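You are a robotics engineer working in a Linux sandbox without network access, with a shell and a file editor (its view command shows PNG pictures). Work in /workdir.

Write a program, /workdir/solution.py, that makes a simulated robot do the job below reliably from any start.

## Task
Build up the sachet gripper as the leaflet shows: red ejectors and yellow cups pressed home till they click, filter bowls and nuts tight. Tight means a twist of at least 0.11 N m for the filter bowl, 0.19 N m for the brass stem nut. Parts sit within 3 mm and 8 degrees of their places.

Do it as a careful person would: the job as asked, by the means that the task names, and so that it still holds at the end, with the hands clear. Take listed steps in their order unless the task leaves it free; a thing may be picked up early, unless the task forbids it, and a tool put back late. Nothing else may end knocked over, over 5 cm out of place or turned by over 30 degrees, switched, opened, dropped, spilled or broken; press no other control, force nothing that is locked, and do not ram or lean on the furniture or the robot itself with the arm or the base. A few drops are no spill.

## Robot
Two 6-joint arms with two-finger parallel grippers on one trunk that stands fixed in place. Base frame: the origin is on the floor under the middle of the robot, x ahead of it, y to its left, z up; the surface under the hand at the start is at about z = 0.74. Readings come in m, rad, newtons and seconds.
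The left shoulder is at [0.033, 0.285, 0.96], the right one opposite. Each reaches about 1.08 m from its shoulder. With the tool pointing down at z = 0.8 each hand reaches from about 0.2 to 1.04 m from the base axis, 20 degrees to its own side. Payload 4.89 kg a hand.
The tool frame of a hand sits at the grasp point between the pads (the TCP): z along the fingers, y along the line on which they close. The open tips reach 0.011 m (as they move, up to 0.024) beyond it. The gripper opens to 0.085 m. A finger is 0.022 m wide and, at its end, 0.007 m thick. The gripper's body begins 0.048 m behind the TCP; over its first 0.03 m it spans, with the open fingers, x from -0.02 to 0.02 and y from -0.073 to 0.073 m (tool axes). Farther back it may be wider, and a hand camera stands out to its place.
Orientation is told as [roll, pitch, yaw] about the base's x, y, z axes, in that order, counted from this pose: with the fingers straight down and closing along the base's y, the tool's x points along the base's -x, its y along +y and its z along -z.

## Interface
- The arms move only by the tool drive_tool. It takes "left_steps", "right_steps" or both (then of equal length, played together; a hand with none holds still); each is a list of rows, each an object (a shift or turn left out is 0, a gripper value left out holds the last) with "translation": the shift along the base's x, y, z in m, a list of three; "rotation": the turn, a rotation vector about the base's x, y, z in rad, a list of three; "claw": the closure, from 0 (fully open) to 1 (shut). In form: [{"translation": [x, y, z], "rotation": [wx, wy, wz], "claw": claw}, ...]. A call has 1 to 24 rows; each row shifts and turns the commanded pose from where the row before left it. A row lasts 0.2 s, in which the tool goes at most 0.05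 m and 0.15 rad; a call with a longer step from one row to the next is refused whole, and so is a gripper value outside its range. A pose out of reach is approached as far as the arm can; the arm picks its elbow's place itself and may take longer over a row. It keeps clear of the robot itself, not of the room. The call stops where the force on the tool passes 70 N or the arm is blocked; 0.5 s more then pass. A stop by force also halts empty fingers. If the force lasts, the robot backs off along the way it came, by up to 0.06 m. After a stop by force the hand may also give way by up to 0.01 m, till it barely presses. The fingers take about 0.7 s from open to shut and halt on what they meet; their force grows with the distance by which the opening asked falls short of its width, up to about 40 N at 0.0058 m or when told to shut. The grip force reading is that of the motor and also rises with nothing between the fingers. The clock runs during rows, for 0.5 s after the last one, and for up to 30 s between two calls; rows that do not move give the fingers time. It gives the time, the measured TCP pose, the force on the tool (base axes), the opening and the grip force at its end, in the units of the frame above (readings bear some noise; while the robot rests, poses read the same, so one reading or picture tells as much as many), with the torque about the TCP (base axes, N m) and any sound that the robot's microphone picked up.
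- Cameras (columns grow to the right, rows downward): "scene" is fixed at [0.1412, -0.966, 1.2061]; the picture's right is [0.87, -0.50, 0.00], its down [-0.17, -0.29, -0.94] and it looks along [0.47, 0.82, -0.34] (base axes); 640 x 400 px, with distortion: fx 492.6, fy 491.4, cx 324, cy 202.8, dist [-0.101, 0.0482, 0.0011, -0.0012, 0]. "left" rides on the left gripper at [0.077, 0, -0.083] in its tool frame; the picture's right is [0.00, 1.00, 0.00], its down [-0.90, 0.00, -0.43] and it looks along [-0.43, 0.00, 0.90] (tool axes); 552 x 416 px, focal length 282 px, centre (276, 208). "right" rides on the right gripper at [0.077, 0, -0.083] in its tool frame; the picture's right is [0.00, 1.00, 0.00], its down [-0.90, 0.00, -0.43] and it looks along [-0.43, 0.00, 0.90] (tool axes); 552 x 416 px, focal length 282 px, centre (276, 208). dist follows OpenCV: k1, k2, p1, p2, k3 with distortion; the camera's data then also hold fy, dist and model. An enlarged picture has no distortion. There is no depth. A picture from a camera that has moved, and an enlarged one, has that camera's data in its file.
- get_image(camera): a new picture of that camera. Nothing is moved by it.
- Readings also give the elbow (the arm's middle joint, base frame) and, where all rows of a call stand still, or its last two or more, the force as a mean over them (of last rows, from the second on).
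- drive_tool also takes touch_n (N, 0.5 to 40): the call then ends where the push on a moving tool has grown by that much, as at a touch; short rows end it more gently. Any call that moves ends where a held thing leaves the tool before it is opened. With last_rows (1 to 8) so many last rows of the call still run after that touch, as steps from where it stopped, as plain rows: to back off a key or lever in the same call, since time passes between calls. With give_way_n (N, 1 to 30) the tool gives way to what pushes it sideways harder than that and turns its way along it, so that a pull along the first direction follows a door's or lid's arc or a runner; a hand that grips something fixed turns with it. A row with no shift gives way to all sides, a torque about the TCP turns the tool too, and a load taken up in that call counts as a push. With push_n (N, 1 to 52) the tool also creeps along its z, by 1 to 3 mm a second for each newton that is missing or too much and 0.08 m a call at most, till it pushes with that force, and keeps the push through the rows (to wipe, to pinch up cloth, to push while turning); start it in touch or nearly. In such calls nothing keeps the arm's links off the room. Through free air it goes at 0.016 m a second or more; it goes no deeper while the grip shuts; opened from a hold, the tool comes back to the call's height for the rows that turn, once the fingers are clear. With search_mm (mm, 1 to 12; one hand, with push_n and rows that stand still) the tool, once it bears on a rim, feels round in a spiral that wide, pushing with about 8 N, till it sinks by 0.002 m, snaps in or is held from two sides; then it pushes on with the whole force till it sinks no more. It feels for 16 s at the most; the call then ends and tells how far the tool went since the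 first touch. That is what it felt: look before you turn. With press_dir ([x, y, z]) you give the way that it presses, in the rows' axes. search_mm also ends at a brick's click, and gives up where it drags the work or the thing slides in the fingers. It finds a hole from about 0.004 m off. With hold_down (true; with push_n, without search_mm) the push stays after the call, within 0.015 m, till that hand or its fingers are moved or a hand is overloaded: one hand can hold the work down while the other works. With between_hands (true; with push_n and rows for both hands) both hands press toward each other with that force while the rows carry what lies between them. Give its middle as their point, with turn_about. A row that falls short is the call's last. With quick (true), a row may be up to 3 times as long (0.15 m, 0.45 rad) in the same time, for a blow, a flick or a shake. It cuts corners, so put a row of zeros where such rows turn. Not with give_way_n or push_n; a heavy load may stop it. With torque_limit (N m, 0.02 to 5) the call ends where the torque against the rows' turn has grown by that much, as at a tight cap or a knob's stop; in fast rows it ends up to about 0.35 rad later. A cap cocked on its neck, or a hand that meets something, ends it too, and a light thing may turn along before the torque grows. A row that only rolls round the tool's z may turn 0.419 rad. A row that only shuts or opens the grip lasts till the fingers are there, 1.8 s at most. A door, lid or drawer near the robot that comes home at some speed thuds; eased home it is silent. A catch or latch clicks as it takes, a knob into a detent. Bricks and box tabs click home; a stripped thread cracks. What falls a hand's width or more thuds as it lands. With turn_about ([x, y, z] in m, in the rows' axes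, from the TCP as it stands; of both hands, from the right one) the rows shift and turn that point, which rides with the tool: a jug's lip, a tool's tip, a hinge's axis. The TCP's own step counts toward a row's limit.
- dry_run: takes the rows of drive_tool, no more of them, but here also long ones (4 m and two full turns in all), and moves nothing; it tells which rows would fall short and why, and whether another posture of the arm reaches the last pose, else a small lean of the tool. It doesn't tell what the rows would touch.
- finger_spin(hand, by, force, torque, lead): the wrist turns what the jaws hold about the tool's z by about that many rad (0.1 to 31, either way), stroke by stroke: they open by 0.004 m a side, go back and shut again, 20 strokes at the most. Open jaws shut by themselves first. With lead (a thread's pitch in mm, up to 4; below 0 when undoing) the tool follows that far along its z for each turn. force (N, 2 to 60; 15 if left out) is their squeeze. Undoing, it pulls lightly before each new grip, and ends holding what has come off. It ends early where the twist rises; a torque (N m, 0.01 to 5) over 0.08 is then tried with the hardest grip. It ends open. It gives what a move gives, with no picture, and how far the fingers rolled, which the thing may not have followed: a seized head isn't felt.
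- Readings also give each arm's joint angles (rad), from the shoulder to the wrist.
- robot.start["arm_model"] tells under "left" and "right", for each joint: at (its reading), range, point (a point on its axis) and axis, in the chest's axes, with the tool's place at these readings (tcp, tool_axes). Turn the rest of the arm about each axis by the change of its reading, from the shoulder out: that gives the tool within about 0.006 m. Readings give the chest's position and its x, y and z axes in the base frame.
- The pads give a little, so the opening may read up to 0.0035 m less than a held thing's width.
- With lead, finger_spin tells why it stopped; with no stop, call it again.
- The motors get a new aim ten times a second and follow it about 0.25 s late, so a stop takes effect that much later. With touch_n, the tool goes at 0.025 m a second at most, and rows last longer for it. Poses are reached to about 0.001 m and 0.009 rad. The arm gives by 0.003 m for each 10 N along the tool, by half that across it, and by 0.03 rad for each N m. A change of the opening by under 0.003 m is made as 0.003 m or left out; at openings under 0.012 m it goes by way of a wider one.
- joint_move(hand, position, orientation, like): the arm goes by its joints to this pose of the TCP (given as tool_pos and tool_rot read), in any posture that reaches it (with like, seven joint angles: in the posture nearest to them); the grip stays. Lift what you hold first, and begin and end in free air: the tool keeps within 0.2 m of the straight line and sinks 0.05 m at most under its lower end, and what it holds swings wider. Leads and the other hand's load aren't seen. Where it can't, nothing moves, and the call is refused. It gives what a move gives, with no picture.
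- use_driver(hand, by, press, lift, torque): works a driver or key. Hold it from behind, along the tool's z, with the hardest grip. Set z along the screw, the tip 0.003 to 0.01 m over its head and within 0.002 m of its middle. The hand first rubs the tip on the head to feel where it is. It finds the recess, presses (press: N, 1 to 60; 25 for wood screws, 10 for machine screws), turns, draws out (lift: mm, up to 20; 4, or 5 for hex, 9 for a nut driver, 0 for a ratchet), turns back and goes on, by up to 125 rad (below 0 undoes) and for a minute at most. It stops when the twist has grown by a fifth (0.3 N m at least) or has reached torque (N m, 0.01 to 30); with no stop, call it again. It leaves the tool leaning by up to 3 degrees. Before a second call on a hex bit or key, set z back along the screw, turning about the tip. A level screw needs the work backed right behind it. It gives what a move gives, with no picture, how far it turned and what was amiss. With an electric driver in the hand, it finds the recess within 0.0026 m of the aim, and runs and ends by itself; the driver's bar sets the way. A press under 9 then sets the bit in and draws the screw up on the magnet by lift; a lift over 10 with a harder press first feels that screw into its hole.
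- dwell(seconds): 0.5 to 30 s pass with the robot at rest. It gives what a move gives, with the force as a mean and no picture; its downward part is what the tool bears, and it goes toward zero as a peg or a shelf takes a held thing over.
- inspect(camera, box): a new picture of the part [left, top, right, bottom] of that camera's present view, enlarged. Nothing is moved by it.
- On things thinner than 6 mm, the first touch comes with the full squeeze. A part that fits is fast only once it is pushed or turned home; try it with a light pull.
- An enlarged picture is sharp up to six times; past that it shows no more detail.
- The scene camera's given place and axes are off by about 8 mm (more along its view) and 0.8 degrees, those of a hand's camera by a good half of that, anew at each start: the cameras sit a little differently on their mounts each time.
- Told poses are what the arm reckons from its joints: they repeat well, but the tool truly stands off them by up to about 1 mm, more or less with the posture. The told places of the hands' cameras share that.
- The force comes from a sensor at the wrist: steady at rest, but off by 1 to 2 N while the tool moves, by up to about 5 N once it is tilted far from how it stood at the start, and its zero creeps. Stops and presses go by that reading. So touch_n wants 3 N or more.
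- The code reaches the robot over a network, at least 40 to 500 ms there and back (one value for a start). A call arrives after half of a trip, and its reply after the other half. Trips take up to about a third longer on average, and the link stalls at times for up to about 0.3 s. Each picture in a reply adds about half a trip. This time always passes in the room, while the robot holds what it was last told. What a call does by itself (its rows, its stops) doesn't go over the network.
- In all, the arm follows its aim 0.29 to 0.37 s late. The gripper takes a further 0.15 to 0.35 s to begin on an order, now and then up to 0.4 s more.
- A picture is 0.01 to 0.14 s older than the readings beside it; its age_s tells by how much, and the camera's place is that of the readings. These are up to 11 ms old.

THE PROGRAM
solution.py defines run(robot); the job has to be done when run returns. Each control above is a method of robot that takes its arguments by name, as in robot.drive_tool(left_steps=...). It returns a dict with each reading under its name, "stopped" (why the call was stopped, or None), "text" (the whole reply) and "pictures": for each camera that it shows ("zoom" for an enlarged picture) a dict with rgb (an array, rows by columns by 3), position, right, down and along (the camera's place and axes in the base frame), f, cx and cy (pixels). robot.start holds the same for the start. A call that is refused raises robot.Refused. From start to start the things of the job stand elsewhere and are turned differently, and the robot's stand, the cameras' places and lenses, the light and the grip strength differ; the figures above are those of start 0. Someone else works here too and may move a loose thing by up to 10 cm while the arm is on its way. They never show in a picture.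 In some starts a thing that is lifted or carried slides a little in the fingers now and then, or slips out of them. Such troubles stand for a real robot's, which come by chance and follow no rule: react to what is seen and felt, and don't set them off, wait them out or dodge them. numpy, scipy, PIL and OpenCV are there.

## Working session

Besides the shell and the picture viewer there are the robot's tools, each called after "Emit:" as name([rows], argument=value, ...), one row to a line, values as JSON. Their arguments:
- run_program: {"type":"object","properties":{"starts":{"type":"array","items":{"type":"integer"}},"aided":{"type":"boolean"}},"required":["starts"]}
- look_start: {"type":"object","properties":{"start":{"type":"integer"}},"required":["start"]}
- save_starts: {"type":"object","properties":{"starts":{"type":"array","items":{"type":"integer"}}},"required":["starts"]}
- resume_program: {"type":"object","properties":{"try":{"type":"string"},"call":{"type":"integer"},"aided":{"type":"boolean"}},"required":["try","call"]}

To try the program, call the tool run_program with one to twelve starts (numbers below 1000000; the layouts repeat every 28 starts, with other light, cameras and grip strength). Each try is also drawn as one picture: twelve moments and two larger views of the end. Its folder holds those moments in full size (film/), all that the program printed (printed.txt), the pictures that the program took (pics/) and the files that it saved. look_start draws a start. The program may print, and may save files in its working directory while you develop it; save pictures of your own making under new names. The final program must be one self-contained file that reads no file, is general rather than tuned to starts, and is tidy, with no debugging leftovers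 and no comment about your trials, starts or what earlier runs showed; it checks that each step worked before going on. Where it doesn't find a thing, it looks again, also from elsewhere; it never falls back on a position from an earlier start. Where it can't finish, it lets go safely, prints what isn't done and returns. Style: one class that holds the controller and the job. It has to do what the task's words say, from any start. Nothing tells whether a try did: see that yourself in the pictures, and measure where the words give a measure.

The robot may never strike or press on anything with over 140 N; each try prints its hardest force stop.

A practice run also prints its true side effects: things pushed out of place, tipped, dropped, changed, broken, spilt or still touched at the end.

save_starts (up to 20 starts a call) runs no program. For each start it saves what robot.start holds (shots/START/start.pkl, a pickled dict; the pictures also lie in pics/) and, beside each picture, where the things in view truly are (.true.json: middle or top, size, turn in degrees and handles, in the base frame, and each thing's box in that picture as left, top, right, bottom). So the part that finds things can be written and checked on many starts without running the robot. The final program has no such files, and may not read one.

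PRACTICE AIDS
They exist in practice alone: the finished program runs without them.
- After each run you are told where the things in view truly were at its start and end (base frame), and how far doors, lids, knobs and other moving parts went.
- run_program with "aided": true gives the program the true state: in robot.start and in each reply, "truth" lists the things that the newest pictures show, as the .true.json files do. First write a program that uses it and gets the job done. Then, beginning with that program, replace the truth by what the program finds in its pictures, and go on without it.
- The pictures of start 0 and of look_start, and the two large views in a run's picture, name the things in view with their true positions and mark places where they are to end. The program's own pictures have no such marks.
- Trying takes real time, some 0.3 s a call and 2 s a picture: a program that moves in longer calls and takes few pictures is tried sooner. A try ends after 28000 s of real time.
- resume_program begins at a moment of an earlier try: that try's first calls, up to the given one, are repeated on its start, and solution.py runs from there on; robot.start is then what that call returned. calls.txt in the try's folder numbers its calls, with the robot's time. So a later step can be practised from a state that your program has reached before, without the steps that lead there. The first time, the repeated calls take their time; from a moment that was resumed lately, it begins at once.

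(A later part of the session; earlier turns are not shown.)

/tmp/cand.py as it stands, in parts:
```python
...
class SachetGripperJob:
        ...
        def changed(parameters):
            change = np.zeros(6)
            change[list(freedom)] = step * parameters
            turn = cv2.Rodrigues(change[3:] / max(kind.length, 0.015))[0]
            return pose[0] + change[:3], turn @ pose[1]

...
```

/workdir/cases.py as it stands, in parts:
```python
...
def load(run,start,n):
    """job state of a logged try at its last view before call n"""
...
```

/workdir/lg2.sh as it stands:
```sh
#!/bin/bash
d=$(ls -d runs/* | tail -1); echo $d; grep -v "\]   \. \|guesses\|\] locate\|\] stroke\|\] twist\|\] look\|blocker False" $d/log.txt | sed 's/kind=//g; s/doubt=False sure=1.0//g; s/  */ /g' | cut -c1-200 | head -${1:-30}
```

```bash
cd /workdir; for d in $(ls -d runs/* | tail -12); do echo "== $d"; grep "DROP\|RESULT\|STUCK\|GIVEUP\|\] drag\|Traceback\|Error\|\] real" $d/log.txt | sed 's/kind=//g; s/doubt=False sure=1.0//g; s/  */ /g; s/foot=\[[^]]*\]//' | cut -c1-150; done
```

```text
== runs/034_start200
[202 338s] DROP spacer sleeve: [-0.026 0.07 0.01 ]/90
[219 379s] RESULT spacer sleeve 1
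[306 549s] DROP backing plate: [-0.003 -0.015 0.024]/180
[323 582s] RESULT backing plate 1
[326 585s] DROP backing plate: [0.005 0.014 0.024]/1
[343 617s] RESULT backing plate 1
[361 646s] DROP stem nut: [ 0.014 -0.043 0.007]/0
[378 682s] RESULT stem nut 1
[381 685s] DROP stem nut: [ 0.08 -0.025 -0.043]/90
[401 732s] RESULT stem nut 1
[404 736s] DROP stem nut: [ 0.08 -0.025 -0.043]/90 [ 0.003 -0.062 0.007]/0
[427 796s] drag right {stem nut  } {cost=-18.3697 yaw=-0.5236} [ 0.0077 0.0185 -0. ]
[447 864s] RESULT stem nut 5
[450 867s] DROP stem nut: [ 0.08 -0.025 -0.043]/90 [-0.018 0.002 0.012]/90
[471 918s] RESULT stem nut 1
[474 922s] DROP stem nut: [ 0.08 -0.025 -0.043]/90 [-0.018 0.002 0.012]/90
[503 1003s] drag right {stem nut  } {cost=14.3286 yaw=1.5708} [ 0.03 0. -0. ]
[527 1079s] drag right {stem nut  } {cost=16.6065 yaw=1.5708} [ 0.03 0. -0. ]
[553 1160s] drag right {stem nut  } {cost=19.8197 yaw=1.5708} [ 0.03 0. -0. ]
[565 1199s] RESULT stem nut 0
[565 1199s] STUCK stem nut: [ 0.08 -0.025 -0.043]/90 [-0.018 0.002 0.012]/90
[566 1205s] real 1923
== runs/034_start201
[171 300s] DROP spacer sleeve: 
[277 543s] RESULT spacer sleeve 4
[466 934s] GIVEUP no further spacer sleeve was found
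[467 938s] real 1415
== runs/034_start202
[182 340s] DROP spacer sleeve: [0.021 0.041 0.01 ]/90 [-0.002 0.127 -0.044]/0
[199 385s] RESULT spacer sleeve 1
[320 661s] DROP backing plate: [0.021 0.009 0.017]/90
[358 755s] RESULT backing plate 3
[361 759s] DROP backing plate: [ 0.023 -0.029 0.017]/90
[418 889s] RESULT backing plate 4
[436 921s] DROP stem nut: [ 0.012 -0.067 0.007]/0
[454 972s] RESULT stem nut 1
[457 976s] DROP stem nut: [ 0.014 -0.015 0.007]/180
[475 1025s] RESULT stem nut 1
[478 1031s] DROP stem nut: [ 0.01 -0.018 0.007]/180
[514 1118s] RESULT stem nut 2
[517 1122s] DROP stem nut: [0.024 0.025 0.007]/0
[534 1168s] RESULT stem nut 1
[537 1172s] DROP stem nut: [-0.021 -0.046 0.007]/180
[572 1270s] RESULT stem nut 3
[575 1274s] DROP stem nut: [-0.004 0.023 0.007]/180
[599 1332s] drag right {stem nut  } {cost=-13.149 yaw=-0.0} [ 0.0077 0.0185 -0. ]
[625 1397s] drag right {stem nut  } {cost=-13.0793 yaw=-0.5236} [ 0.0141 0.0141 -0. ]
[660 1493s] RESULT stem nut 11
[668 1514s] real 2498
== runs/034_start203
[167 254s] DROP spacer sleeve: [ 0.003 -0.052 0.011]/0
[186 295s] RESULT spacer sleeve 1
[236 389s] DROP backing plate: [-0.018 -0.026 0.015]/45
[274 474s] RESULT backing plate 3
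[277 478s] DROP backing plate: [-0.004 0.006 0.024]/0
[294 510s] RESULT backing plate 1
[312 539s] DROP stem nut: [-0.028 -0.123 -0.048]/0
[329 584s] RESULT stem nut 1
[332 587s] DROP stem nut: [-0.028 -0.123 -0.048]/0
[359 650s] drag right {stem nut  } None None
[373 676s] drag right {stem nut  } None None
[389 704s] drag right {stem nut  } None None
[403 729s] drag right {stem nut  } None None
[419 768s] drag right {stem nut  } None None
[435 797s] RESULT stem nut 0
[435 797s] STUCK stem nut: 
[436 803s] real 1252
== runs/034_start204
[170 286s] DROP spacer sleeve: [ 0.033 -0.024 0.011]/0 [ 0.12 -0.06 -0.044]/0
[188 332s] RESULT spacer sleeve 1
[254 462s] DROP backing plate: [-0.018 -0.013 0.015]/45
[292 552s] RESULT backing plate 3
[295 557s] DROP backing plate: [0.015 0.011 0.016]/125
[333 646s] RESULT backing plate 3
[353 688s] DROP stem nut: [ 0.093 0.056 -0.048]/0
[370 734s] RESULT stem nut 1
[373 738s] DROP stem nut: [ 0.093 0.056 -0.048]/0
[390 785s] RESULT stem nut 1
[393 789s] DROP stem nut: [ 0.093 0.056 -0.048]/0
[410 832s] RESULT stem nut 1
[413 836s] DROP stem nut: [ 0.093 0.056 -0.048]/0
[450 920s] drag right {stem nut  } {cost=-10.7146 yaw=1.5708} [ 0.0185 0.0077 -0. ]
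[470 976s] RESULT stem nut 7
[473 980s] DROP stem nut: [ 0.093 0.056 -0.048]/0
[567 1197s] RESULT stem nut 5
[570 1201s] DROP stem nut: [ 0.093 0.056 -0.048]/0
[612 1301s] drag left {stem nut  } {cost=-17.0183 yaw=1.0472} [-0.0115 -0.0277 -0. ]
[633 1357s] RESULT stem nut 7
[641 1372s] real 2297
== runs/034_start205
[192 409s] DROP spacer sleeve: [-0.088 0.088 -0.044]/0 [0.006 0.023 0.011]/0
[210 461s] RESULT spacer sleeve 1
[285 650s] DROP backing plate: [-0.024 0.001 0.017]/90
[323 755s] RESULT backing plate 3
[326 760s] DROP backing plate: [-0.026 0.01 0.017]/90
[364 864s] RESULT backing plate 3
[382 901s] DROP stem nut: [ 0.027 -0.047 0.007]/0
[399 945s] RESULT stem nut 1
[402 950s] DROP stem nut: [0.019 0.024 0.007]/0
[419 998s] RESULT stem nut 1
[422 1002s] DROP stem nut: [ 0.022 -0.03 0.007]/0
[439 1050s] RESULT stem nut 1
[442 1055s] DROP stem nut: 
[459 1104s] RESULT stem nut 1
[462 1109s] DROP stem nut: 
[479 1164s] RESULT stem nut 1
[482 1168s] DROP stem nut: 
[499 1227s] RESULT stem nut 1
[507 1242s] real 1834
== runs/034_start206
[208 360s] DROP spacer sleeve: [ 0.102 -0.033 -0.044]/0 [-0.023 -0.077 0.011]/0
[226 414s] RESULT spacer sleeve 1
[299 559s] DROP backing plate: [ 0. -0.012 0.024]/1
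[316 592s] RESULT backing plate 1
[319 595s] DROP backing plate: [-0.016 -0. 0.016]/52
[357 683s] RESULT backing plate 3
[374 711s] DROP stem nut: [0.008 0.053 0.007]/180 [-0.111 -0.001 -0.048]/0
[391 754s] RESULT stem nut 1
[394 757s] DROP stem nut: [0.026 0.026 0.007]/180 [-0.111 -0.001 -0.048]/0
[411 798s] RESULT stem nut 1
[414 801s] DROP stem nut: [0. 0.052 0.007]/0 [-0.111 -0.001 -0.048]/0
[431 846s] RESULT stem nut 1
[434 850s] DROP stem nut: [ 0.018 -0.044 0.007]/0 [-0.111 -0.001 -0.048]/0
[451 885s] RESULT stem nut 1
[454 889s] DROP stem nut: [-0.007 0.02 0.012]/90 [-0.111 -0.001 -0.048]/0
[477 937s] drag right {stem nut  } {cost=-20.8249 yaw=-0.0} [ 0.0212 0.0212 -0. ]
[499 998s] RESULT stem nut 5
[503 1003s] DROP stem nut: [ 0.009 -0.016 0.012]/65 [-0.111 -0.001 -0.048]/0
[529 1052s] drag right {stem nut  } None None
[545 1080s] drag right {stem nut  } None None
[561 1108s] drag right {stem nut  } None None
[577 1136s] drag right {stem nut  } None None
[593 1164s] drag right {stem nut  } None None
[609 1192s] RESULT stem nut 0
[609 1192s] STUCK stem nut: [ 0.009 -0.016 0.012]/65 [-0.111 -0.001 -0.048]/0
[610 1201s] real 1874
== runs/034_start207
[178 342s] DROP spacer sleeve: [0.014 0.055 0.011]/0
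[195 383s] RESULT spacer sleeve 1
[270 554s] DROP backing plate: [-0.023 0.009 0.017]/90
[308 653s] RESULT backing plate 3
[311 657s] DROP backing plate: [-0.017 0.027 0.015]/45
[355 766s] RESULT backing plate 3
[375 809s] DROP stem nut: [0.023 0.057 0.007]/0
[392 855s] RESULT stem nut 1
[395 858s] DROP stem nut: [0.002 0.045 0.007]/0
[413 912s] RESULT stem nut 1
[416 916s] DROP stem nut: 
[435 964s] RESULT stem nut 1
[438 968s] DROP stem nut: [-0.017 -0.013 0.012]/90
[461 1022s] drag right {stem nut  } {cost=-4.793 yaw=2.0944} [ 0.0212 -0.0212 -0. ]
[487 1087s] drag right {stem nut  } {cost=-12.7814 yaw=2.618} [ 0.0212 -0.0212 -0. ]
[514 1161s] drag left {stem nut  } {cost=-13.16 yaw=-3.1416} [ 0.0212 -0.0212 -0. ]
[526 1193s] RESULT stem nut 0
[526 1193s] STUCK stem nut: [ 0.012 -0.04 0.007]/0
[527 1201s] real 1788
== runs/034_start208
[186 339s] DROP spacer sleeve: [-0.001 -0.056 0.011]/0
[205 386s] RESULT spacer sleeve 1
[265 508s] DROP backing plate: [ 0.023 -0.005 0.017]/90
[303 598s] RESULT backing plate 3
[306 602s] DROP backing plate: [-0.017 0.012 0.015]/46
[344 690s] RESULT backing plate 3
[361 719s] DROP stem nut: 
[386 786s] drag right {stem nut  } {cost=-14.4706 yaw=-0.0} [ 0.0212 0.0212 -0. ]
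[407 854s] RESULT stem nut 5
[410 857s] DROP stem nut: 
[428 904s] RESULT stem nut 1
[431 907s] DROP stem nut: 
[448 948s] RESULT stem nut 1
[451 951s] DROP stem nut: 
[468 997s] RESULT stem nut 1
[471 1000s] DROP stem nut: 
[488 1036s] RESULT stem nut 1
[491 1039s] DROP stem nut: 
[508 1090s] RESULT stem nut 1
[516 1108s] real 1705
== runs/034_start209
[183 392s] DROP spacer sleeve: [0.001 0.052 0.011]/0
[201 442s] RESULT spacer sleeve 1
[252 560s] DROP backing plate: [-0.018 -0.009 0.025]/177
[282 646s] RESULT backing plate 2
[285 650s] DROP backing plate: [-0.013 0.033 0.025]/3
[302 692s] RESULT backing plate 1
[357 826s] DROP stem nut: [ 0.024 -0.134 -0.048]/180 [0. 0.031 0.007]/0
[375 894s] RESULT stem nut 1
[378 899s] DROP stem nut: [ 0.024 -0.134 -0.048]/180 [ 0.028 -0.031 0.007]/180
[396 958s] RESULT stem nut 1
[399 962s] DROP stem nut: [ 0.024 -0.134 -0.048]/180 [ 0.019 -0.013 0.013]/90
[451 1127s] RESULT stem nut 4
[454 1132s] DROP stem nut: [ 0.024 -0.134 -0.048]/180 [-0.005 -0.053 0.007]/0
[499 1284s] drag right {stem nut  } {cost=-12.3095 yaw=1.5708} [ 0.0185 0.0077 -0. ]
[535 1416s] RESULT stem nut 9
[538 1420s] DROP stem nut: [ 0.024 -0.134 -0.048]/180 [-0.017 -0.08 0.012]/67
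[556 1481s] RESULT stem nut 1
[559 1486s] DROP stem nut: [ 0.024 -0.134 -0.048]/180 [-0.017 -0.08 0.012]/67
[576 1535s] RESULT stem nut 1
[583 1556s] real 2546
== runs/034_start210
[168 300s] DROP spacer sleeve: [ 0.024 -0.063 0.011]/0
[186 350s] RESULT spacer sleeve 1
[272 526s] DROP backing plate: [-0.028 -0.001 0.017]/90
[310 620s] RESULT backing plate 3
[313 624s] DROP backing plate: [-0.022 0.001 0.015]/49
[351 720s] RESULT backing plate 3
[368 753s] DROP stem nut: [0.034 0.036 0.007]/0 [-0.099 0.036 -0.048]/0
[385 796s] RESULT stem nut 1
[388 800s] DROP stem nut: [-0.001 -0.053 0.007]/0 [-0.099 0.036 -0.048]/0
[405 850s] RESULT stem nut 1
[408 854s] DROP stem nut: [ 0.028 -0.064 0.012]/90 [-0.099 0.036 -0.048]/0
[425 899s] RESULT stem nut 1
[428 903s] DROP stem nut: [0.002 0.054 0.012]/90 [-0.099 0.036 -0.048]/0
[445 948s] RESULT stem nut 1
[448 953s] DROP stem nut: [0.003 0.056 0.007]/0 [-0.099 0.036 -0.048]/0
[480 1053s] RESULT stem nut 3
[483 1056s] DROP stem nut: [0.001 0.023 0.007]/0 [-0.099 0.036 -0.048]/0
[506 1127s] drag left {stem nut  } {cost=-17.486 yaw=-3.1416} [ 0.0077 0.0185 -0. ]
[546 1255s] RESULT stem nut 6
[555 1280s] real 1966
== runs/034_start211
[199 342s] DROP spacer sleeve: [-0.008 -0.032 0.011]/0 [-0.087 -0.051 -0.044]/0
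[219 395s] RESULT spacer sleeve 1
[286 527s] DROP backing plate: [-0.024 -0. 0.017]/90
[324 615s] RESULT backing plate 3
[327 619s] DROP backing plate: [-0.025 -0.021 0.017]/90
[365 705s] RESULT backing plate 3
[382 734s] DROP stem nut: [ 0.117 -0.066 -0.048]/0 [0.035 0.024 0.012]/90
[399 773s] RESULT stem nut 1
[402 777s] DROP stem nut: [ 0.117 -0.066 -0.048]/0 [-0.02 -0.06 0.007]/180
[425 826s] drag right {stem nut  } {cost=2.2782 yaw=-0.0} [ 0.02 0. -0. ]
[451 885s] drag right {stem nut  } {cost=-13.9276 yaw=0.0} [ 0.0141 0.0141 -0. ]
[471 936s] RESULT stem nut 9
[474 940s] DROP stem nut: [ 0.117 -0.066 -0.048]/0 [0.022 0.019 0.007]/0
[492 990s] RESULT stem nut 1
[495 994s] DROP stem nut: [ 0.117 -0.066 -0.048]/0 [-0.018 0.051 0.011]/43
[551 1123s] drag right {stem nut  } {cost=-14.7681 yaw=-0.0} [ 0.0185 -0.0077 -0. ]
[591 1224s] RESULT stem nut 0
[591 1224s] STUCK stem nut: [ 0.117 -0.066 -0.048]/0 [-0.002 0.049 0.007]/0
[592 1232s] real 1923
```

```bash
cd /workdir && cat > lg3.sh <<'E'
#!/bin/bash
awk -F'[][ ]' -v a=$2 -v b=$3 '$2>=a && $2<=b' runs/$1/log.txt | grep -v "guesses\|\] locate\|\] stroke\|\] twist\|blocker False" | grep "touch_n': 6\|n=1  .*g=0.0[0-3]\|\] [a-zA-Z]" | sed "s/kind=//g; s/doubt=False sure=1.0//g; s/  */ /g; s/(right hand)//; s/(left hand)//; s/: the force on the tool changed.*/ TOUCH/; s/F=\[[^]]*\] Mz=[^ ]*//" | cut -c1-170
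E
chmod +x lg3.sh; ./lg3.sh 034_start202 575 660; echo; ./lg3.sh 034_start209 454 535;  echo; ./lg3.sh 034_start211 495 592
```

```text
[575 1272s] . l n=1 p=[0.5709, -0.1308, 0.9153] r=[0.004, -0.005, -0.007]  g=0.0348/0.1 
[575 1274s] DROP stem nut: [-0.004 0.023 0.007]/180
[576 1274s] . l n=1 p=[0.5707, -0.1311, 0.9494] r=[0.0, 0.007, -0.007]  g=0.0348/0.1 
[577 1277s] . l n=16 p=[0.3991, 0.5992, 1.0506] r=[-0.005, 0.002, 0.805]  g=0.0348/0.0 
[578 1281s] . r n=11 p=[0.5773, -0.1316, 1.0303] r=[-0.002, -0.001, 0.003]  g=0.0853/0.0 
[580 1285s] . r n=14 p=[0.5871, -0.1164, 0.9448] r=[-0.001, 0.0, -1.794]  g=0.0853/0.2 
[582 1290s] . r n=15 p=[0.515, -0.1861, 0.9453] r=[0.002, -0.002, 0.211]  g=0.0853/0.2 
[584 1295s] . r n=15 p=[0.6097, -0.2225, 0.9449] r=[0.004, 0.004, 2.21]  g=0.0853/0.0 
[585 1299s] examined {stem nut foot=[ 0.5762 -0.1773 0.809 ] } [ 0. 0. -1.]
[585 1299s] blocker True None
[586 1299s] . r n=5 p=[0.5762, -0.1772, 0.9251] r=[0.0, 0.003, 2.789]  g=0.0853/0.1 
[587 1309s] grasp right {stem nut foot=[ 0.5762 -0.1773 0.809 ] } {cost=42.5188 yaw=2.7925 pitch=-0.2 lean=-0.2 gap=0.044}
[588 1309s] . r n=2 p=[0.5788, -0.1783, 0.9152] r=[-0.007, -0.201, 2.793]  g=0.0445/0.1 
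[589 1314s] . r n=2 {'touch_n': 8} p=[0.5796, -0.1782, 0.856] r=[0.004, -0.204, 2.791]  g=0.0445/0.0 
[591 1318s] . r n=4 {'touch_n': 6} p=[0.5776, -0.1767, 0.8434] r=[0.005, -0.204, 2.791]  g=0.0445/0.1 stopped in row 3  TOUCH
[592 1320s] . r n=2 p=[0.5766, -0.1778, 0.9148] r=[-0.005, -0.194, 2.794]  g=0.0445/0.1 
[593 1321s] . r n=1 p=[0.5767, -0.1777, 0.9452] r=[0.0, -0.202, 2.793]  g=0.0445/0.0 
[594 1322s] . r n=5 p=[0.6117, -0.2252, 0.9454] r=[0.002, 0.003, 2.208]  g=0.0848/0.0 
[596 1324s] . r n=15 p=[0.5172, -0.1895, 0.9453] r=[-0.004, -0.005, 0.199]  g=0.0848/0.0 
[598 1328s] . r n=15 p=[0.5893, -0.1187, 0.945] r=[0.0, 0.002, -1.796]  g=0.0848/0.1 
[599 1332s] examined {stem nut foot=[ 0.576 -0.1773 0.809 ] } [ 0. -0. -1.]
[599 1332s] blocker True None
[599 1332s] drag right {stem nut foot=[ 0.576 -0.1773 0.809 ] } {cost=-13.149 yaw=-0.0} [ 0.0077 0.0185 -0. ]
[600 1332s] . r n=14 p=[0.5767, -0.1779, 0.9155] r=[0.004, -0.002, 0.0]  g=0.0/23.3 
[601 1343s] . r n=2 {'touch_n': 6} p=[0.5767, -0.1769, 0.8403] r=[-0.003, 0.005, 0.0]  g=0.0/22.9 
[602 1347s] . r n=6 {'touch_n': 4} p=[0.5762, -0.1773, 0.8334] r=[0.004, 0.0, 0.0]  g=0.0/20.0 stopped in row 6  TOUCH
[603 1349s] . r n=7 {'push_n': 7, 'touch_n': 15} p=[0.5785, -0.1715, 0.8334] r=[-0.009, -0.002, 0.0]  g=0.0/23.3 stopped in row 5  TOUCH
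[604 1350s] . r n=2 p=[0.579, -0.1717, 0.9151] r=[0.0, -0.007, 0.0]  g=0.0/23.3 
[605 1352s] . r n=1 p=[0.5789, -0.1717, 0.9447] r=[0.005, 0.002, 0.0]  g=0.0/22.9 
[606 1353s] . r n=14 p=[0.5941, -0.1058, 0.9449] r=[-0.005, 0.002, -1.773]  g=0.0853/0.0 
[608 1356s] . r n=15 p=[0.5229, -0.1779, 0.9445] r=[0.002, -0.004, 0.217]  g=0.0853/0.0 
[610 1360s] . r n=15 p=[0.617, -0.213, 0.9443] r=[0.003, 0.002, 2.223]  g=0.0853/0.0 
[611 1365s] examined {stem nut foot=[ 0.5792 -0.1721 0.809 ] } [ 0. -0. -1.]
[611 1365s] blocker True None
[612 1365s] . r n=3 p=[0.5791, -0.1718, 0.9262] r=[-0.002, 0.002, 2.62]  g=0.0853/0.1 
[613 1374s] grasp right {stem nut foot=[ 0.5792 -0.1721 0.809 ] } {cost=39.7407 yaw=2.618 pitch=0.0 lean=0.0 gap=0.035}
[614 1374s] . r n=1 p=[0.5753, -0.1696, 0.9143] r=[-0.002, 0.0, 2.62]  g=0.0348/0.0 
[615 1379s] . r n=2 {'touch_n': 8} p=[0.576, -0.1701, 0.8448] r=[-0.002, 0.0, 2.62]  g=0.0348/0.2 
[617 1383s] . r n=3 {'touch_n': 6} p=[0.5756, -0.1701, 0.8379] r=[-0.002, 0.0, 2.62]  g=0.0348/0.2 stopped in row 3  TOUCH
[618 1384s] . r n=2 p=[0.576, -0.1701, 0.9157] r=[0.003, 0.002, 2.62]  g=0.0348/0.0 
[619 1386s] . r n=1 p=[0.5761, -0.1702, 0.9447] r=[0.005, 0.002, 2.62]  g=0.0348/0.1 
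[620 1387s] . r n=4 p=[0.6144, -0.2205, 0.9447] r=[-0.003, -0.007, 2.206]  g=0.0848/0.0 
[622 1388s] . r n=15 p=[0.5203, -0.1841, 0.9451] r=[-0.003, 0.0, 0.211]  g=0.0848/0.0 
[624 1392s] . r n=15 p=[0.5919, -0.114, 0.945] r=[0.0, 0.0, -1.787]  g=0.0848/0.1 
[625 1397s] examined {stem nut foot=[ 0.5793 -0.1722 0.809 ] } [-0. 0. -1.]
[625 1397s] blocker True None
[625 1397s] drag right {stem nut foot=[ 0.5793 -0.1722 0.809 ] } {cost=-13.0793 yaw=-0.5236} [ 0.0141 0.0141 -0. ]
[626 1397s] . r n=10 p=[0.5791, -0.1722, 0.9149] r=[0.002, 0.004, -0.525]  g=0.0/23.5 
[627 1408s] . r n=2 {'touch_n': 6} p=[0.5794, -0.1719, 0.8395] r=[0.0, 0.004, -0.525]  g=0.0/22.7 
[628 1411s] . r n=6 {'touch_n': 4} p=[0.5794, -0.1719, 0.8332] r=[0.0, -0.005, -0.525]  g=0.0/19.7 stopped in row 6  TOUCH
[629 1413s] . r n=7 {'push_n': 7, 'touch_n': 15} p=[0.5813, -0.1706, 0.8335] r=[0.002, -0.005, -0.525]  g=0.0/19.7 stopped in row 3  TOUCH
[630 1415s] . r n=2 p=[0.5814, -0.1705, 0.9147] r=[-0.003, -0.004, -0.525]  g=0.0/23.2 
[631 1416s] . r n=1 p=[0.5814, -0.1705, 0.9454] r=[0.002, 0.003, -0.525]  g=0.0/22.7 
[632 1417s] . r n=10 p=[0.6016, -0.1037, 0.945] r=[0.004, -0.004, -1.775]  g=0.0853/0.1 
[634 1420s] . r n=15 p=[0.531, -0.1758, 0.9454] r=[-0.003, 0.0, 0.216]  g=0.0853/0.1 
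[636 1424s] . r n=15 p=[0.6257, -0.2101, 0.9451] r=[0.003, 0.002, 2.227]  g=0.0853/0.0 
[637 1428s] examined {stem nut foot=[ 0.582 -0.1703 0.809 ] } [ 0. -0. -1.]
[637 1428s] blocker True None
[638 1428s] . r n=2 p=[0.5818, -0.1707, 0.9248] r=[-0.005, 0.005, 2.267]  g=0.0853/0.0 
[639 1437s] grasp right {stem nut foot=[ 0.582 -0.1703 0.809 ] } {cost=39.3107 yaw=2.2689 pitch=-0.2 lean=-0.2 gap=0.035}
[640 1437s] . r n=2 p=[0.5895, -0.1788, 0.9152] r=[-0.005, -0.203, 2.269]  g=0.0351/0.1 
[641 1443s] . r n=2 {'touch_n': 8} p=[0.5886, -0.1789, 0.8564] r=[0.002, -0.203, 2.274]  g=0.0351/0.1 
[643 1446s] . r n=4 {'touch_n': 6} p=[0.5864, -0.176, 0.839] r=[0.002, -0.203, 2.274]  g=0.0351/0.1 stopped in row 4  TOUCH
[644 1448s] . r n=2 p=[0.5871, -0.1761, 0.9158] r=[-0.003, -0.192, 2.265]  g=0.0351/0.1 
[645 1449s] . r n=1 p=[0.5867, -0.1761, 0.9443] r=[0.002, -0.201, 2.265]  g=0.0351/0.1 
[646 1450s] . r n=2 p=[0.6183, -0.2181, 0.9455] r=[0.002, -0.004, 2.219]  g=0.0853/0.1 
[648 1452s] . r n=15 p=[0.524, -0.1844, 0.9454] r=[0.0, -0.003, 0.213]  g=0.0853/0.1 
[650 1456s] . r n=15 p=[0.5946, -0.1116, 0.9459] r=[-0.002, 0.009, -1.785]  g=0.0853/0.0 
[651 1461s] examined {stem nut foot=[ 0.5822 -0.1704 0.809 ] } [ 0. 0. -1.]
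[652 1461s] . r n=12 p=[0.3997, -0.5999, 1.0494] r=[0.01, -0.005, -0.805]  g=0.0853/0.0 
[653 1472s] . l n=17 p=[0.5812, -0.1709, 0.9253] r=[0.006, 0.002, -1.045]  g=0.0853/0.1 
[654 1476s] grasp left {stem nut foot=[ 0.5822 -0.1704 0.809 ] } {cost=25.3108 yaw=-1.0472 pitch=0.0 lean=0.0 gap=0.031}
[655 1476s] . l n=1 p=[0.5846, -0.1736, 0.9146] r=[-0.003, -0.005, -1.054]  g=0.0307/0.1 
[656 1481s] . l n=2 {'touch_n': 8} p=[0.5846, -0.1736, 0.8453] r=[-0.003, -0.004, -1.054]  g=0.0307/0.1 
[658 1484s] . l n=3 {'touch_n': 6} p=[0.5839, -0.1738, 0.8205] r=[0.0, 0.007, -1.046]  g=0.0307/0.1 
[659 1487s] . l n=1 p=[0.5839, -0.1738, 0.8206] r=[0.0, 0.007, -1.046]  g=0.0255/29.5 
[660 1488s] . l n=4 {'touch_n': 15} p=[0.5837, -0.1738, 0.9153] r=[0.004, 0.0, -1.045]  g=0.0255/29.7 
[660 1493s] RESULT stem nut 11
[660 1493s] rest {stem nut foot=[ 0.436 -0.156 0.7541] doubt=False sure=0.0} -0.7854 0.0

[454 1130s] . l n=1 p=[0.522, -0.253, 0.9153] r=[-0.004, 0.003, 3.14]  g=0.0347/0.1 
[454 1132s] DROP stem nut: [ 0.024 -0.134 -0.048]/180 [-0.005 -0.053 0.007]/0
[455 1132s] . l n=1 p=[0.5215, -0.2526, 0.9498] r=[0.004, -0.002, 3.14]  g=0.0347/0.1 
[456 1136s] . l n=24 p=[0.4247, 0.4289, 1.029] r=[-0.004, -0.002, 0.009]  g=0.0347/0.1 
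[457 1142s] . l n=6 p=[0.4017, 0.5991, 1.0491] r=[0.0, -0.004, 0.795]  g=0.0347/0.1 
[458 1144s] . r n=8 p=[0.5213, -0.2532, 1.0297] r=[-0.007, -0.002, -0.002]  g=0.0851/0.0 
[460 1147s] . r n=15 p=[0.5434, -0.1976, 0.9462] r=[0.009, -0.002, -1.928]  g=0.0851/0.1 
[462 1152s] . r n=15 p=[0.4614, -0.2578, 0.9439] r=[-0.007, 0.002, 0.073]  g=0.0851/0.1 
[464 1157s] . r n=15 p=[0.5499, -0.3061, 0.9461] r=[0.009, 0.002, 2.067]  g=0.0851/0.1 
[465 1162s] examined {stem nut foot=[ 0.5224 -0.2526 0.795 ] } [0. 0. 1.]
[466 1162s] . r n=22 p=[0.401, -0.6003, 1.0492] r=[-0.004, 0.0, -0.797]  g=0.0851/0.1 
[467 1183s] . l n=19 p=[0.5226, -0.2522, 0.9253] r=[0.011, 0.003, 0.18]  g=0.0851/0.0 
[468 1188s] grasp left {stem nut foot=[ 0.5224 -0.2526 0.795 ] } {cost=14.513 yaw=0.1745 pitch=0.0 lean=0.0 gap=0.031}
[469 1188s] . l n=1 p=[0.5227, -0.2517, 0.9154] r=[-0.01, -0.005, 0.171]  g=0.0317/0.0 
[470 1194s] . l n=2 {'touch_n': 8} p=[0.5226, -0.2527, 0.8448] r=[-0.005, 0.002, 0.171]  g=0.0317/0.0 
[471 1198s] look v121 {stem nut foot=[ 0.5222 -0.253 0.795 ] quality=0.9167 shown=0.6908 cover=0.8135 spill=0.0} [-0.0002 -0.0005 0. ]
[472 1198s] . l n=2 {'touch_n': 6} p=[0.5227, -0.2531, 0.8326] r=[0.007, 0.004, 0.171]  g=0.0317/0.1 stopped in row 2  TOUCH
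[473 1200s] . l n=2 p=[0.5229, -0.2531, 0.9154] r=[0.0, -0.005, 0.173]  g=0.0317/0.0 
[474 1202s] . l n=1 p=[0.5227, -0.2529, 0.9493] r=[-0.005, 0.002, 0.171]  g=0.0317/0.0 
[475 1203s] . l n=19 p=[0.3982, 0.5999, 1.05] r=[0.0, 0.005, 0.803]  g=0.0317/0.0 
[476 1208s] . r n=10 p=[0.5426, -0.197, 0.9453] r=[-0.002, -0.009, -1.93]  g=0.0851/0.1 
[478 1211s] . r n=15 p=[0.4616, -0.2572, 0.9453] r=[0.003, 0.005, 0.068]  g=0.0851/0.1 
[480 1216s] . r n=15 p=[0.5522, -0.3059, 0.9449] r=[0.002, 0.002, 2.075]  g=0.0851/0.0 
[481 1221s] examined {stem nut foot=[ 0.5224 -0.2526 0.795 ] } [0. 0. 1.]
[482 1221s] . r n=22 p=[0.3994, -0.6001, 1.0512] r=[-0.002, -0.002, -0.805]  g=0.0851/0.0 
[483 1241s] . l n=24 p=[0.5043, -0.1301, 0.9415] r=[-0.009, 0.005, -2.424]  g=0.0851/0.0 
[484 1247s] . l n=4 p=[0.5215, -0.2512, 0.9238] r=[-0.007, 0.003, -2.962]  g=0.0851/0.1 
[485 1249s] grasp left {stem nut foot=[ 0.5224 -0.2526 0.795 ] } {cost=14.6238 yaw=-2.9671 pitch=0.0 lean=0.0 gap=0.031}
[486 1249s] . l n=1 p=[0.5231, -0.2526, 0.9152] r=[0.004, -0.002, -2.969]  g=0.0307/0.1 
[487 1255s] . l n=2 {'touch_n': 8} p=[0.5225, -0.2522, 0.8451] r=[0.002, -0.002, -2.969]  g=0.0307/0.1 
[488 1259s] look v126 {stem nut foot=[ 0.5222 -0.2526 0.795 ] quality=0.95 shown=1 cover=0.834 spill=0.0} [-0.0002 0.0001 0. ]
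[489 1259s] . l n=2 {'touch_n': 6} p=[0.5222, -0.2531, 0.8324] r=[0.004, -0.002, -2.969]  g=0.0307/0.0 stopped in row 2  TOUCH
[490 1261s] . l n=2 p=[0.5224, -0.2533, 0.9153] r=[-0.003, 0.005, -2.969]  g=0.0307/0.1 
[491 1263s] . l n=1 p=[0.5214, -0.2528, 0.9491] r=[-0.003, 0.005, -2.969]  g=0.0307/0.0 
[492 1264s] . l n=24 p=[0.4181, 0.4793, 1.0358] r=[-0.007, -0.005, 0.262]  g=0.0307/0.2 
[493 1270s] . l n=4 p=[0.4017, 0.6009, 1.0506] r=[-0.003, -0.009, 0.797]  g=0.0307/0.1 
[494 1272s] . r n=10 p=[0.5436, -0.196, 0.9449] r=[-0.003, 0.0, -1.927]  g=0.0851/0.0 
[496 1275s] . r n=15 p=[0.4625, -0.2579, 0.945] r=[0.002, -0.001, 0.07]  g=0.0851/0.2 
[498 1280s] . r n=15 p=[0.5509, -0.3059, 0.9453] r=[0.005, -0.002, 2.07]  g=0.0851/0.0 
[499 1284s] examined {stem nut foot=[ 0.5223 -0.2526 0.795 ] } [0. 0. 1.]
[499 1284s] drag right {stem nut foot=[ 0.5223 -0.2526 0.795 ] } {cost=-12.3095 yaw=1.5708} [ 0.0185 0.0077 -0. ]
[500 1284s] . r n=4 p=[0.5224, -0.2521, 0.9147] r=[-0.005, 0.002, 1.573]  g=0.0/25.2 
[501 1302s] . r n=2 {'touch_n': 6} p=[0.5226, -0.2528, 0.8396] r=[0.003, 0.002, 1.574]  g=0.0/24.3 
[502 1306s] . r n=6 {'touch_n': 4} p=[0.5225, -0.2528, 0.8331] r=[0.002, -0.003, 1.574]  g=0.0/25.0 stopped in row 6  TOUCH
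[503 1308s] . r n=7 {'push_n': 7, 'touch_n': 15} p=[0.5309, -0.2499, 0.8332] r=[0.0, -0.003, 1.574]  g=0.0/23.3 stopped in row 5  TOUCH
[504 1310s] . r n=2 p=[0.5305, -0.2502, 0.915] r=[0.002, 0.004, 1.574]  g=0.0/25.1 
[505 1311s] . r n=1 p=[0.5306, -0.25, 0.9452] r=[-0.002, -0.003, 1.574]  g=0.0/25.2 
[506 1313s] . r n=4 p=[0.5647, -0.3, 0.9449] r=[0.0, 0.002, 2.079]  g=0.0851/0.0 
[508 1314s] . r n=15 p=[0.4746, -0.2516, 0.9446] r=[0.0, 0.002, 0.082]  g=0.0851/0.2 
[510 1319s] . r n=15 p=[0.5555, -0.1913, 0.945] r=[0.0, -0.003, -1.917]  g=0.0851/0.2 
[511 1324s] examined {stem nut foot=[ 0.531 -0.2498 0.795 ] } [0. 0. 1.]
[512 1324s] . r n=10 p=[0.4006, -0.6005, 1.0493] r=[0.005, 0.005, -0.798]  g=0.0851/0.1 
[513 1341s] . l n=19 p=[0.5302, -0.2507, 0.9248] r=[0.005, 0.002, -0.175]  g=0.0851/0.1 
[514 1346s] grasp left {stem nut foot=[ 0.531 -0.2498 0.795 ] } {cost=10.4182 yaw=-0.1745 pitch=0.0 lean=0.0 gap=0.035}
[515 1346s] . l n=1 p=[0.5309, -0.2496, 0.9149] r=[-0.007, -0.004, -0.175]  g=0.0347/0.0 
[516 1352s] . l n=2 {'touch_n': 8} p=[0.532, -0.2493, 0.8454] r=[0.005, 0.003, -0.175]  g=0.0347/0.1 
[517 1356s] look v134 {stem nut foot=[ 0.5311 -0.2503 0.795 ] quality=0.9583 shown=1 cover=0.8455 spill=0.0} [ 0.0001 -0.0006 0. ]
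[518 1356s] . l n=2 {'touch_n': 6} p=[0.5311, -0.25, 0.8319] r=[-0.003, -0.002, -0.174]  g=0.0347/0.0 stopped in row 2  TOUCH
[519 1359s] . l n=2 p=[0.5308, -0.25, 0.9147] r=[-0.002, 0.003, -0.175]  g=0.0347/0.1 
[520 1360s] . l n=1 p=[0.5307, -0.2502, 0.9496] r=[0.002, 0.0, -0.175]  g=0.0347/0.0 
[521 1361s] . l n=19 p=[0.3991, 0.5987, 1.0509] r=[-0.007, 0.004, 0.801]  g=0.0347/0.1 
[522 1366s] . r n=10 p=[0.5511, -0.1944, 0.9448] r=[-0.004, -0.007, -1.925]  g=0.0851/0.1 
[524 1369s] . r n=15 p=[0.4724, -0.2547, 0.945] r=[0.0, 0.009, 0.078]  g=0.0851/0.0 
[526 1374s] . r n=15 p=[0.5595, -0.303, 0.9447] r=[0.005, -0.003, 2.077]  g=0.0851/0.1 
[527 1379s] examined {stem nut foot=[ 0.531 -0.2498 0.795 ] } [0. 0. 1.]
[528 1379s] . r n=3 p=[0.5303, -0.2491, 0.9248] r=[0.0, 0.003, 2.44]  g=0.0851/0.1 
[529 1396s] grasp right {stem nut foot=[ 0.531 -0.2498 0.795 ] } {cost=11.2825 yaw=2.4435 pitch=0.0 lean=None gap=0.031}
[530 1396s] . r n=1 p=[0.5315, -0.2504, 0.9155] r=[-0.002, 0.002, 2.438]  g=0.0317/0.0 
[531 1403s] . r n=2 {'touch_n': 8} p=[0.5305, -0.2494, 0.8448] r=[-0.002, 0.002, 2.438]  g=0.0317/0.1 
[532 1407s] look v139 {stem nut foot=[ 0.5314 -0.2498 0.795 ] quality=0.9917 shown=1 cover=0.8588 spill=0.0} [0.0004 0. 0. ]
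[533 1407s] . r n=3 {'touch_n': 6} p=[0.5318, -0.2499, 0.8236] r=[0.0, -0.007, 2.447]  g=0.0317/0.0 
[534 1409s] . r n=1 p=[0.5318, -0.2499, 0.8237] r=[0.0, -0.007, 2.447]  g=0.0248/33.3 
[535 1411s] . r n=4 {'touch_n': 15} p=[0.5314, -0.2501, 0.9137] r=[-0.002, 0.001, 2.447]  g=0.0248/32.6 
[535 1416s] RESULT stem nut 9

[495 993s] . l n=1 p=[0.7511, -0.0919, 0.9148] r=[-0.003, -0.002, 1.744]  g=0.0356/0.0 
[495 994s] DROP stem nut: [ 0.117 -0.066 -0.048]/0 [-0.018 0.051 0.011]/43
[496 994s] . l n=1 p=[0.7515, -0.0919, 0.9499] r=[-0.003, -0.004, 1.744]  g=0.0356/0.0 
[497 997s] . l n=13 p=[0.749, -0.096, 1.0307] r=[0.003, 0.002, 0.002]  g=0.0853/0.1 
[499 1000s] . l n=12 p=[0.7017, -0.1525, 0.9457] r=[0.005, 0.0, 1.494]  g=0.0853/0.1 
[501 1004s] . l n=15 p=[0.6623, -0.0699, 0.9456] r=[-0.002, -0.002, -0.511]  g=0.0853/0.0 
[503 1008s] . l n=15 p=[0.7623, -0.0634, 0.945] r=[0.0, 0.0, -2.505]  g=0.0853/0.2 
[504 1012s] examined {stem nut foot=[ 0.7099 -0.0997 0.8131] } [ 0. 0. -1.]
[505 1012s] . l n=24 p=[0.4137, 0.5723, 1.0464] r=[-0.006, 0.003, 0.663]  g=0.0853/0.0 
[506 1023s] . l n=1 p=[0.3996, 0.5983, 1.0505] r=[-0.002, 0.002, 0.796]  g=0.0853/0.1 
[507 1024s] . r n=13 p=[0.7096, -0.0989, 0.9245] r=[0.0, 0.0, -0.176]  g=0.0853/0.0 
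[508 1028s] grasp right {stem nut foot=[ 0.7099 -0.0997 0.8131] } {cost=21.4558 yaw=-0.1745 pitch=0.2 lean=0.2 gap=0.035}
[509 1028s] . r n=2 p=[0.7294, -0.1039, 0.9149] r=[0.005, 0.195, -0.175]  g=0.0348/0.1 
[510 1032s] . r n=2 {'touch_n': 8} p=[0.7292, -0.1029, 0.8611] r=[-0.004, 0.197, -0.176]  g=0.0348/0.2 
[512 1034s] . r n=4 {'touch_n': 6} p=[0.7226, -0.1029, 0.827] r=[0.0, 0.206, -0.176]  g=0.0348/0.0 
[513 1037s] . r n=1 p=[0.7222, -0.1025, 0.8264] r=[0.002, 0.208, -0.169]  g=0.026/43.4 
[514 1038s] . r n=4 {'touch_n': 15} p=[0.7228, -0.1027, 0.8514] r=[0.0, 0.197, -0.171]  g=0.0247/43.7 stopped in row 2  TOUCH
[515 1040s] . r n=1 p=[0.7224, -0.1023, 0.8511] r=[0.002, 0.206, -0.171]  g=0.0356/0.0 
[516 1042s] . r n=2 p=[0.7222, -0.1022, 0.9152] r=[0.0, 0.197, -0.171]  g=0.0356/0.1 
[517 1043s] . r n=1 p=[0.7223, -0.1021, 0.9451] r=[0.0, 0.197, -0.171]  g=0.0356/0.1 
[518 1044s] . r n=12 p=[0.72, -0.041, 0.9451] r=[0.002, 0.002, -1.728]  g=0.0848/0.0 
[520 1047s] . r n=15 p=[0.6525, -0.116, 0.9449] r=[0.0, 0.0, 0.27]  g=0.0848/0.1 
[522 1051s] . r n=15 p=[0.7486, -0.1461, 0.945] r=[-0.002, 0.002, 2.274]  g=0.0848/0.1 
[523 1054s] examined {stem nut foot=[ 0.7214 -0.1005 0.795 ] } [0. 0. 1.]
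[524 1054s] . r n=6 p=[0.7211, -0.101, 0.9253] r=[0.002, 0.001, 2.969]  g=0.0848/0.0 
[525 1065s] grasp right {stem nut foot=[ 0.7214 -0.1005 0.795 ] } {cost=9.2783 yaw=2.9671 pitch=0.0 lean=0.0 gap=0.035}
[526 1065s] . r n=1 p=[0.7216, -0.0997, 0.915] r=[0.0, -0.003, 2.967]  g=0.0351/0.0 
[527 1070s] . r n=2 {'touch_n': 8} p=[0.7215, -0.1006, 0.8449] r=[0.0, -0.005, 2.967]  g=0.0351/0.1 
[528 1074s] look v138 {stem nut foot=[ 0.7216 -0.1004 0.795 ] quality=0.9667 shown=1 cover=0.8467 spill=0.0} [0.0002 0.0001 0. ]
[529 1074s] . r n=2 {'touch_n': 6} p=[0.7217, -0.1009, 0.8316] r=[-0.007, 0.007, 2.967]  g=0.0351/0.0 stopped in row 2  TOUCH
[530 1075s] . r n=2 p=[0.7219, -0.1005, 0.9148] r=[0.005, -0.004, 2.967]  g=0.0351/0.0 
[531 1076s] . r n=1 p=[0.7215, -0.1008, 0.9453] r=[-0.004, 0.0, 2.967]  g=0.0351/0.2 
[532 1077s] . r n=6 p=[0.76, -0.1458, 0.9449] r=[0.003, -0.003, 2.265]  g=0.0853/0.1 
[534 1079s] . r n=15 p=[0.664, -0.1164, 0.9449] r=[-0.004, 0.002, 0.269]  g=0.0853/0.0 
[536 1083s] . r n=15 p=[0.7315, -0.0411, 0.9451] r=[0.002, 0.0, -1.735]  g=0.0853/0.1 
[537 1087s] examined {stem nut foot=[ 0.7215 -0.1003 0.795 ] } [0. 0. 1.]
[538 1087s] . r n=12 p=[0.7218, -0.1002, 0.9251] r=[0.007, 0.003, -0.175]  g=0.0853/0.2 
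[539 1099s] grasp right {stem nut foot=[ 0.7215 -0.1003 0.795 ] } {cost=9.6621 yaw=-0.1745 pitch=0.0 lean=0.0 gap=0.035}
[540 1099s] . r n=1 p=[0.7219, -0.1001, 0.9148] r=[-0.005, -0.003, -0.176]  g=0.0356/0.1 
[541 1104s] . r n=2 {'touch_n': 8} p=[0.7209, -0.1008, 0.8446] r=[-0.005, -0.002, -0.176]  g=0.0356/0.1 
[542 1108s] look v143 {stem nut foot=[ 0.7213 -0.1006 0.795 ] quality=0.971 shown=0.6479 cover=0.8262 spill=0.0} [-0.0001 -0.0003 0. ]
[543 1108s] . r n=2 {'touch_n': 6} p=[0.7212, -0.1004, 0.8315] r=[0.007, 0.005, -0.174]  g=0.0356/0.0 stopped in row 2  TOUCH
[544 1110s] . r n=2 p=[0.7215, -0.1006, 0.9151] r=[-0.005, -0.002, -0.176]  g=0.0356/0.1 
[545 1111s] . r n=1 p=[0.7214, -0.1007, 0.9449] r=[0.004, -0.003, -0.176]  g=0.0356/0.1 
[546 1112s] . r n=12 p=[0.7312, -0.0417, 0.9451] r=[0.001, 0.004, -1.731]  g=0.0853/0.2 
[548 1115s] . r n=15 p=[0.6632, -0.1158, 0.9451] r=[0.0, -0.005, 0.263]  g=0.0853/0.0 
[550 1119s] . r n=15 p=[0.7593, -0.148, 0.945] r=[0.0, 0.002, 2.269]  g=0.0853/0.0 
[551 1123s] examined {stem nut foot=[ 0.7213 -0.1004 0.795 ] } [0. 0. 1.]
[551 1123s] drag right {stem nut foot=[ 0.7213 -0.1004 0.795 ] } {cost=-14.7681 yaw=-0.0} [ 0.0185 -0.0077 -0. ]
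[552 1123s] . r n=17 p=[0.7221, -0.1009, 0.9145] r=[-0.005, 0.005, 0.002]  g=0.0/35.6 
[553 1136s] . r n=2 {'touch_n': 6} p=[0.7209, -0.0998, 0.8392] r=[-0.001, -0.004, 0.003]  g=0.0/35.2 
[554 1139s] . r n=5 {'touch_n': 4} p=[0.7215, -0.1, 0.833] r=[0.0, -0.004, 0.003]  g=0.0/33.9 stopped in row 5  TOUCH
[555 1141s] . r n=7 {'push_n': 7, 'touch_n': 15} p=[0.7258, -0.1013, 0.8329] r=[0.003, 0.002, -0.002]  g=0.0/35.6 stopped in row 4  TOUCH
[556 1142s] . r n=2 p=[0.7254, -0.101, 0.9144] r=[-0.002, 0.0, -0.002]  g=0.0/35.2 
[557 1144s] . r n=1 p=[0.7255, -0.1011, 0.9455] r=[-0.003, 0.0, -0.002]  g=0.0/35.9 
[558 1144s] . r n=13 p=[0.7452, -0.0463, 0.9462] r=[-0.002, -0.005, -1.744]  g=0.0853/0.0 
[560 1148s] . r n=15 p=[0.6758, -0.1217, 0.9441] r=[0.009, 0.0, 0.257]  g=0.0853/0.1 
[562 1152s] . r n=15 p=[0.7719, -0.152, 0.945] r=[0.0, 0.004, 2.257]  g=0.0853/0.0 
[563 1156s] examined {stem nut foot=[ 0.7256 -0.1009 0.795 ] } [0. 0. 1.]
[564 1156s] . r n=6 p=[0.7252, -0.1003, 0.9263] r=[-0.002, 0.0, 2.969]  g=0.0853/0.1 
[565 1166s] grasp right {stem nut foot=[ 0.7256 -0.1009 0.795 ] } {cost=9.9477 yaw=2.9671 pitch=0.0 lean=0.0 gap=0.035}
[566 1166s] . r n=1 p=[0.7259, -0.1007, 0.9142] r=[-0.002, -0.002, 2.967]  g=0.0351/0.2 
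[567 1172s] . r n=2 {'touch_n': 8} p=[0.7256, -0.1012, 0.8453] r=[-0.002, -0.002, 2.967]  g=0.0351/0.1 
[568 1175s] look v151 {stem nut foot=[ 0.7257 -0.1007 0.795 ] quality=1.0 shown=1 cover=0.8611 spill=0.0} [0.0002 0.0001 0. ]
[569 1175s] . r n=2 {'touch_n': 6} p=[0.726, -0.1015, 0.8315] r=[-0.004, -0.002, 2.969]  g=0.0348/0.1 stopped in row 2  TOUCH
[570 1177s] . r n=2 p=[0.7248, -0.1011, 0.9148] r=[0.008, 0.005, 2.967]  g=0.0351/0.1 
[571 1178s] . r n=1 p=[0.725, -0.1008, 0.9458] r=[-0.004, 0.0, 2.967]  g=0.0351/0.0 
[572 1179s] . r n=6 p=[0.765, -0.1468, 0.9444] r=[0.002, -0.004, 2.262]  g=0.0853/0.1 
[574 1181s] . r n=15 p=[0.6672, -0.1172, 0.9443] r=[0.002, 0.002, 0.264]  g=0.0853/0.2 
[576 1185s] . r n=15 p=[0.7361, -0.0422, 0.9453] r=[-0.002, 0.0, -1.737]  g=0.0853/0.1 
[577 1189s] examined {stem nut foot=[ 0.7256 -0.1004 0.795 ] } [0. 0. 1.]
[578 1189s] . r n=13 p=[0.7264, -0.1009, 0.9243] r=[0.003, 0.003, -0.002]  g=0.0853/0.0 
[579 1200s] grasp right {stem nut foot=[ 0.7256 -0.1004 0.795 ] } {cost=10.6121 yaw=-0.0 pitch=0.0 lean=0.0 gap=0.035}
[580 1200s] . r n=1 p=[0.7253, -0.1006, 0.9149] r=[0.0, -0.002, 0.005]  g=0.0348/0.0 
[581 1205s] . r n=2 {'touch_n': 8} p=[0.7251, -0.1004, 0.8454] r=[0.0, -0.003, 0.005]  g=0.0348/0.1 
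[582 1209s] look v156 {stem nut foot=[ 0.7259 -0.1009 0.795 ] quality=0.9524 shown=0.8452 cover=0.8484 spill=0.0} [ 0.0003 -0.0005 0. ]
[583 1209s] . r n=2 {'touch_n': 6} p=[0.7252, -0.1004, 0.8319] r=[0.002, 0.0, 0.003]  g=0.0348/0.1 stopped in row 2  TOUCH
[584 1210s] . r n=2 p=[0.7256, -0.1004, 0.9152] r=[0.0, -0.002, 0.003]  g=0.0348/0.0 
[585 1212s] . r n=1 p=[0.7259, -0.1004, 0.9453] r=[-0.003, 0.003, 0.002]  g=0.0348/0.0 
[586 1212s] . r n=13 p=[0.7365, -0.0418, 0.9447] r=[-0.003, 0.004, -1.738]  g=0.0853/0.1 
[588 1216s] . r n=15 p=[0.6672, -0.1171, 0.9452] r=[0.005, -0.002, 0.265]  g=0.0853/0.0 
[590 1220s] . r n=15 p=[0.765, -0.1468, 0.9447] r=[0.0, -0.002, 2.267]  g=0.0853/0.2 
[591 1224s] examined {stem nut foot=[ 0.7257 -0.1006 0.795 ] } [0. 0. 1.]
[591 1224s] RESULT stem nut 0
[591 1224s] STUCK stem nut: [ 0.117 -0.066 -0.048]/0 [-0.002 0.049 0.007]/0
[592 1224s] . r n=23 p=[0.3986, -0.5993, 1.0501] r=[-0.005, -0.002, -0.798]  g=0.0853/0.0 
[592 1232s] real 1923
```

```bash
cd /workdir && cat > vw.py <<'E'
"""montage of saved views: run_dir a b ..."""
import sys,pickle,cv2,numpy as np
out=[]
for spec in sys.argv[1:]:
    d,a,b=spec.split(':'); P=pickle.load(open(f'runs/{d}/views.pkl','rb'))
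    for v in P['views']:
        if int(a)<=v['n']<=int(b):
            im=cv2.resize(cv2.imdecode(v['png'],1)[...,::-1],(345,260)).copy()
            cv2.putText(im,f"{d[-3:]} n={v['n']}",(3,14),0,0.5,(0,0,255),1); out.append(im)
out=out[:25]; out+=[out[0]*0]*(-len(out)%5)
cv2.imwrite('/tmp/vw.png',np.vstack([np.hstack(out[i:i+5]) for i in range(0,len(out),5)]))
E
python3 vw.py 034_start208:265:290 034_start203:335:352 034_start206:505:522 034_start200:490:503
```

```text
(no output)
```

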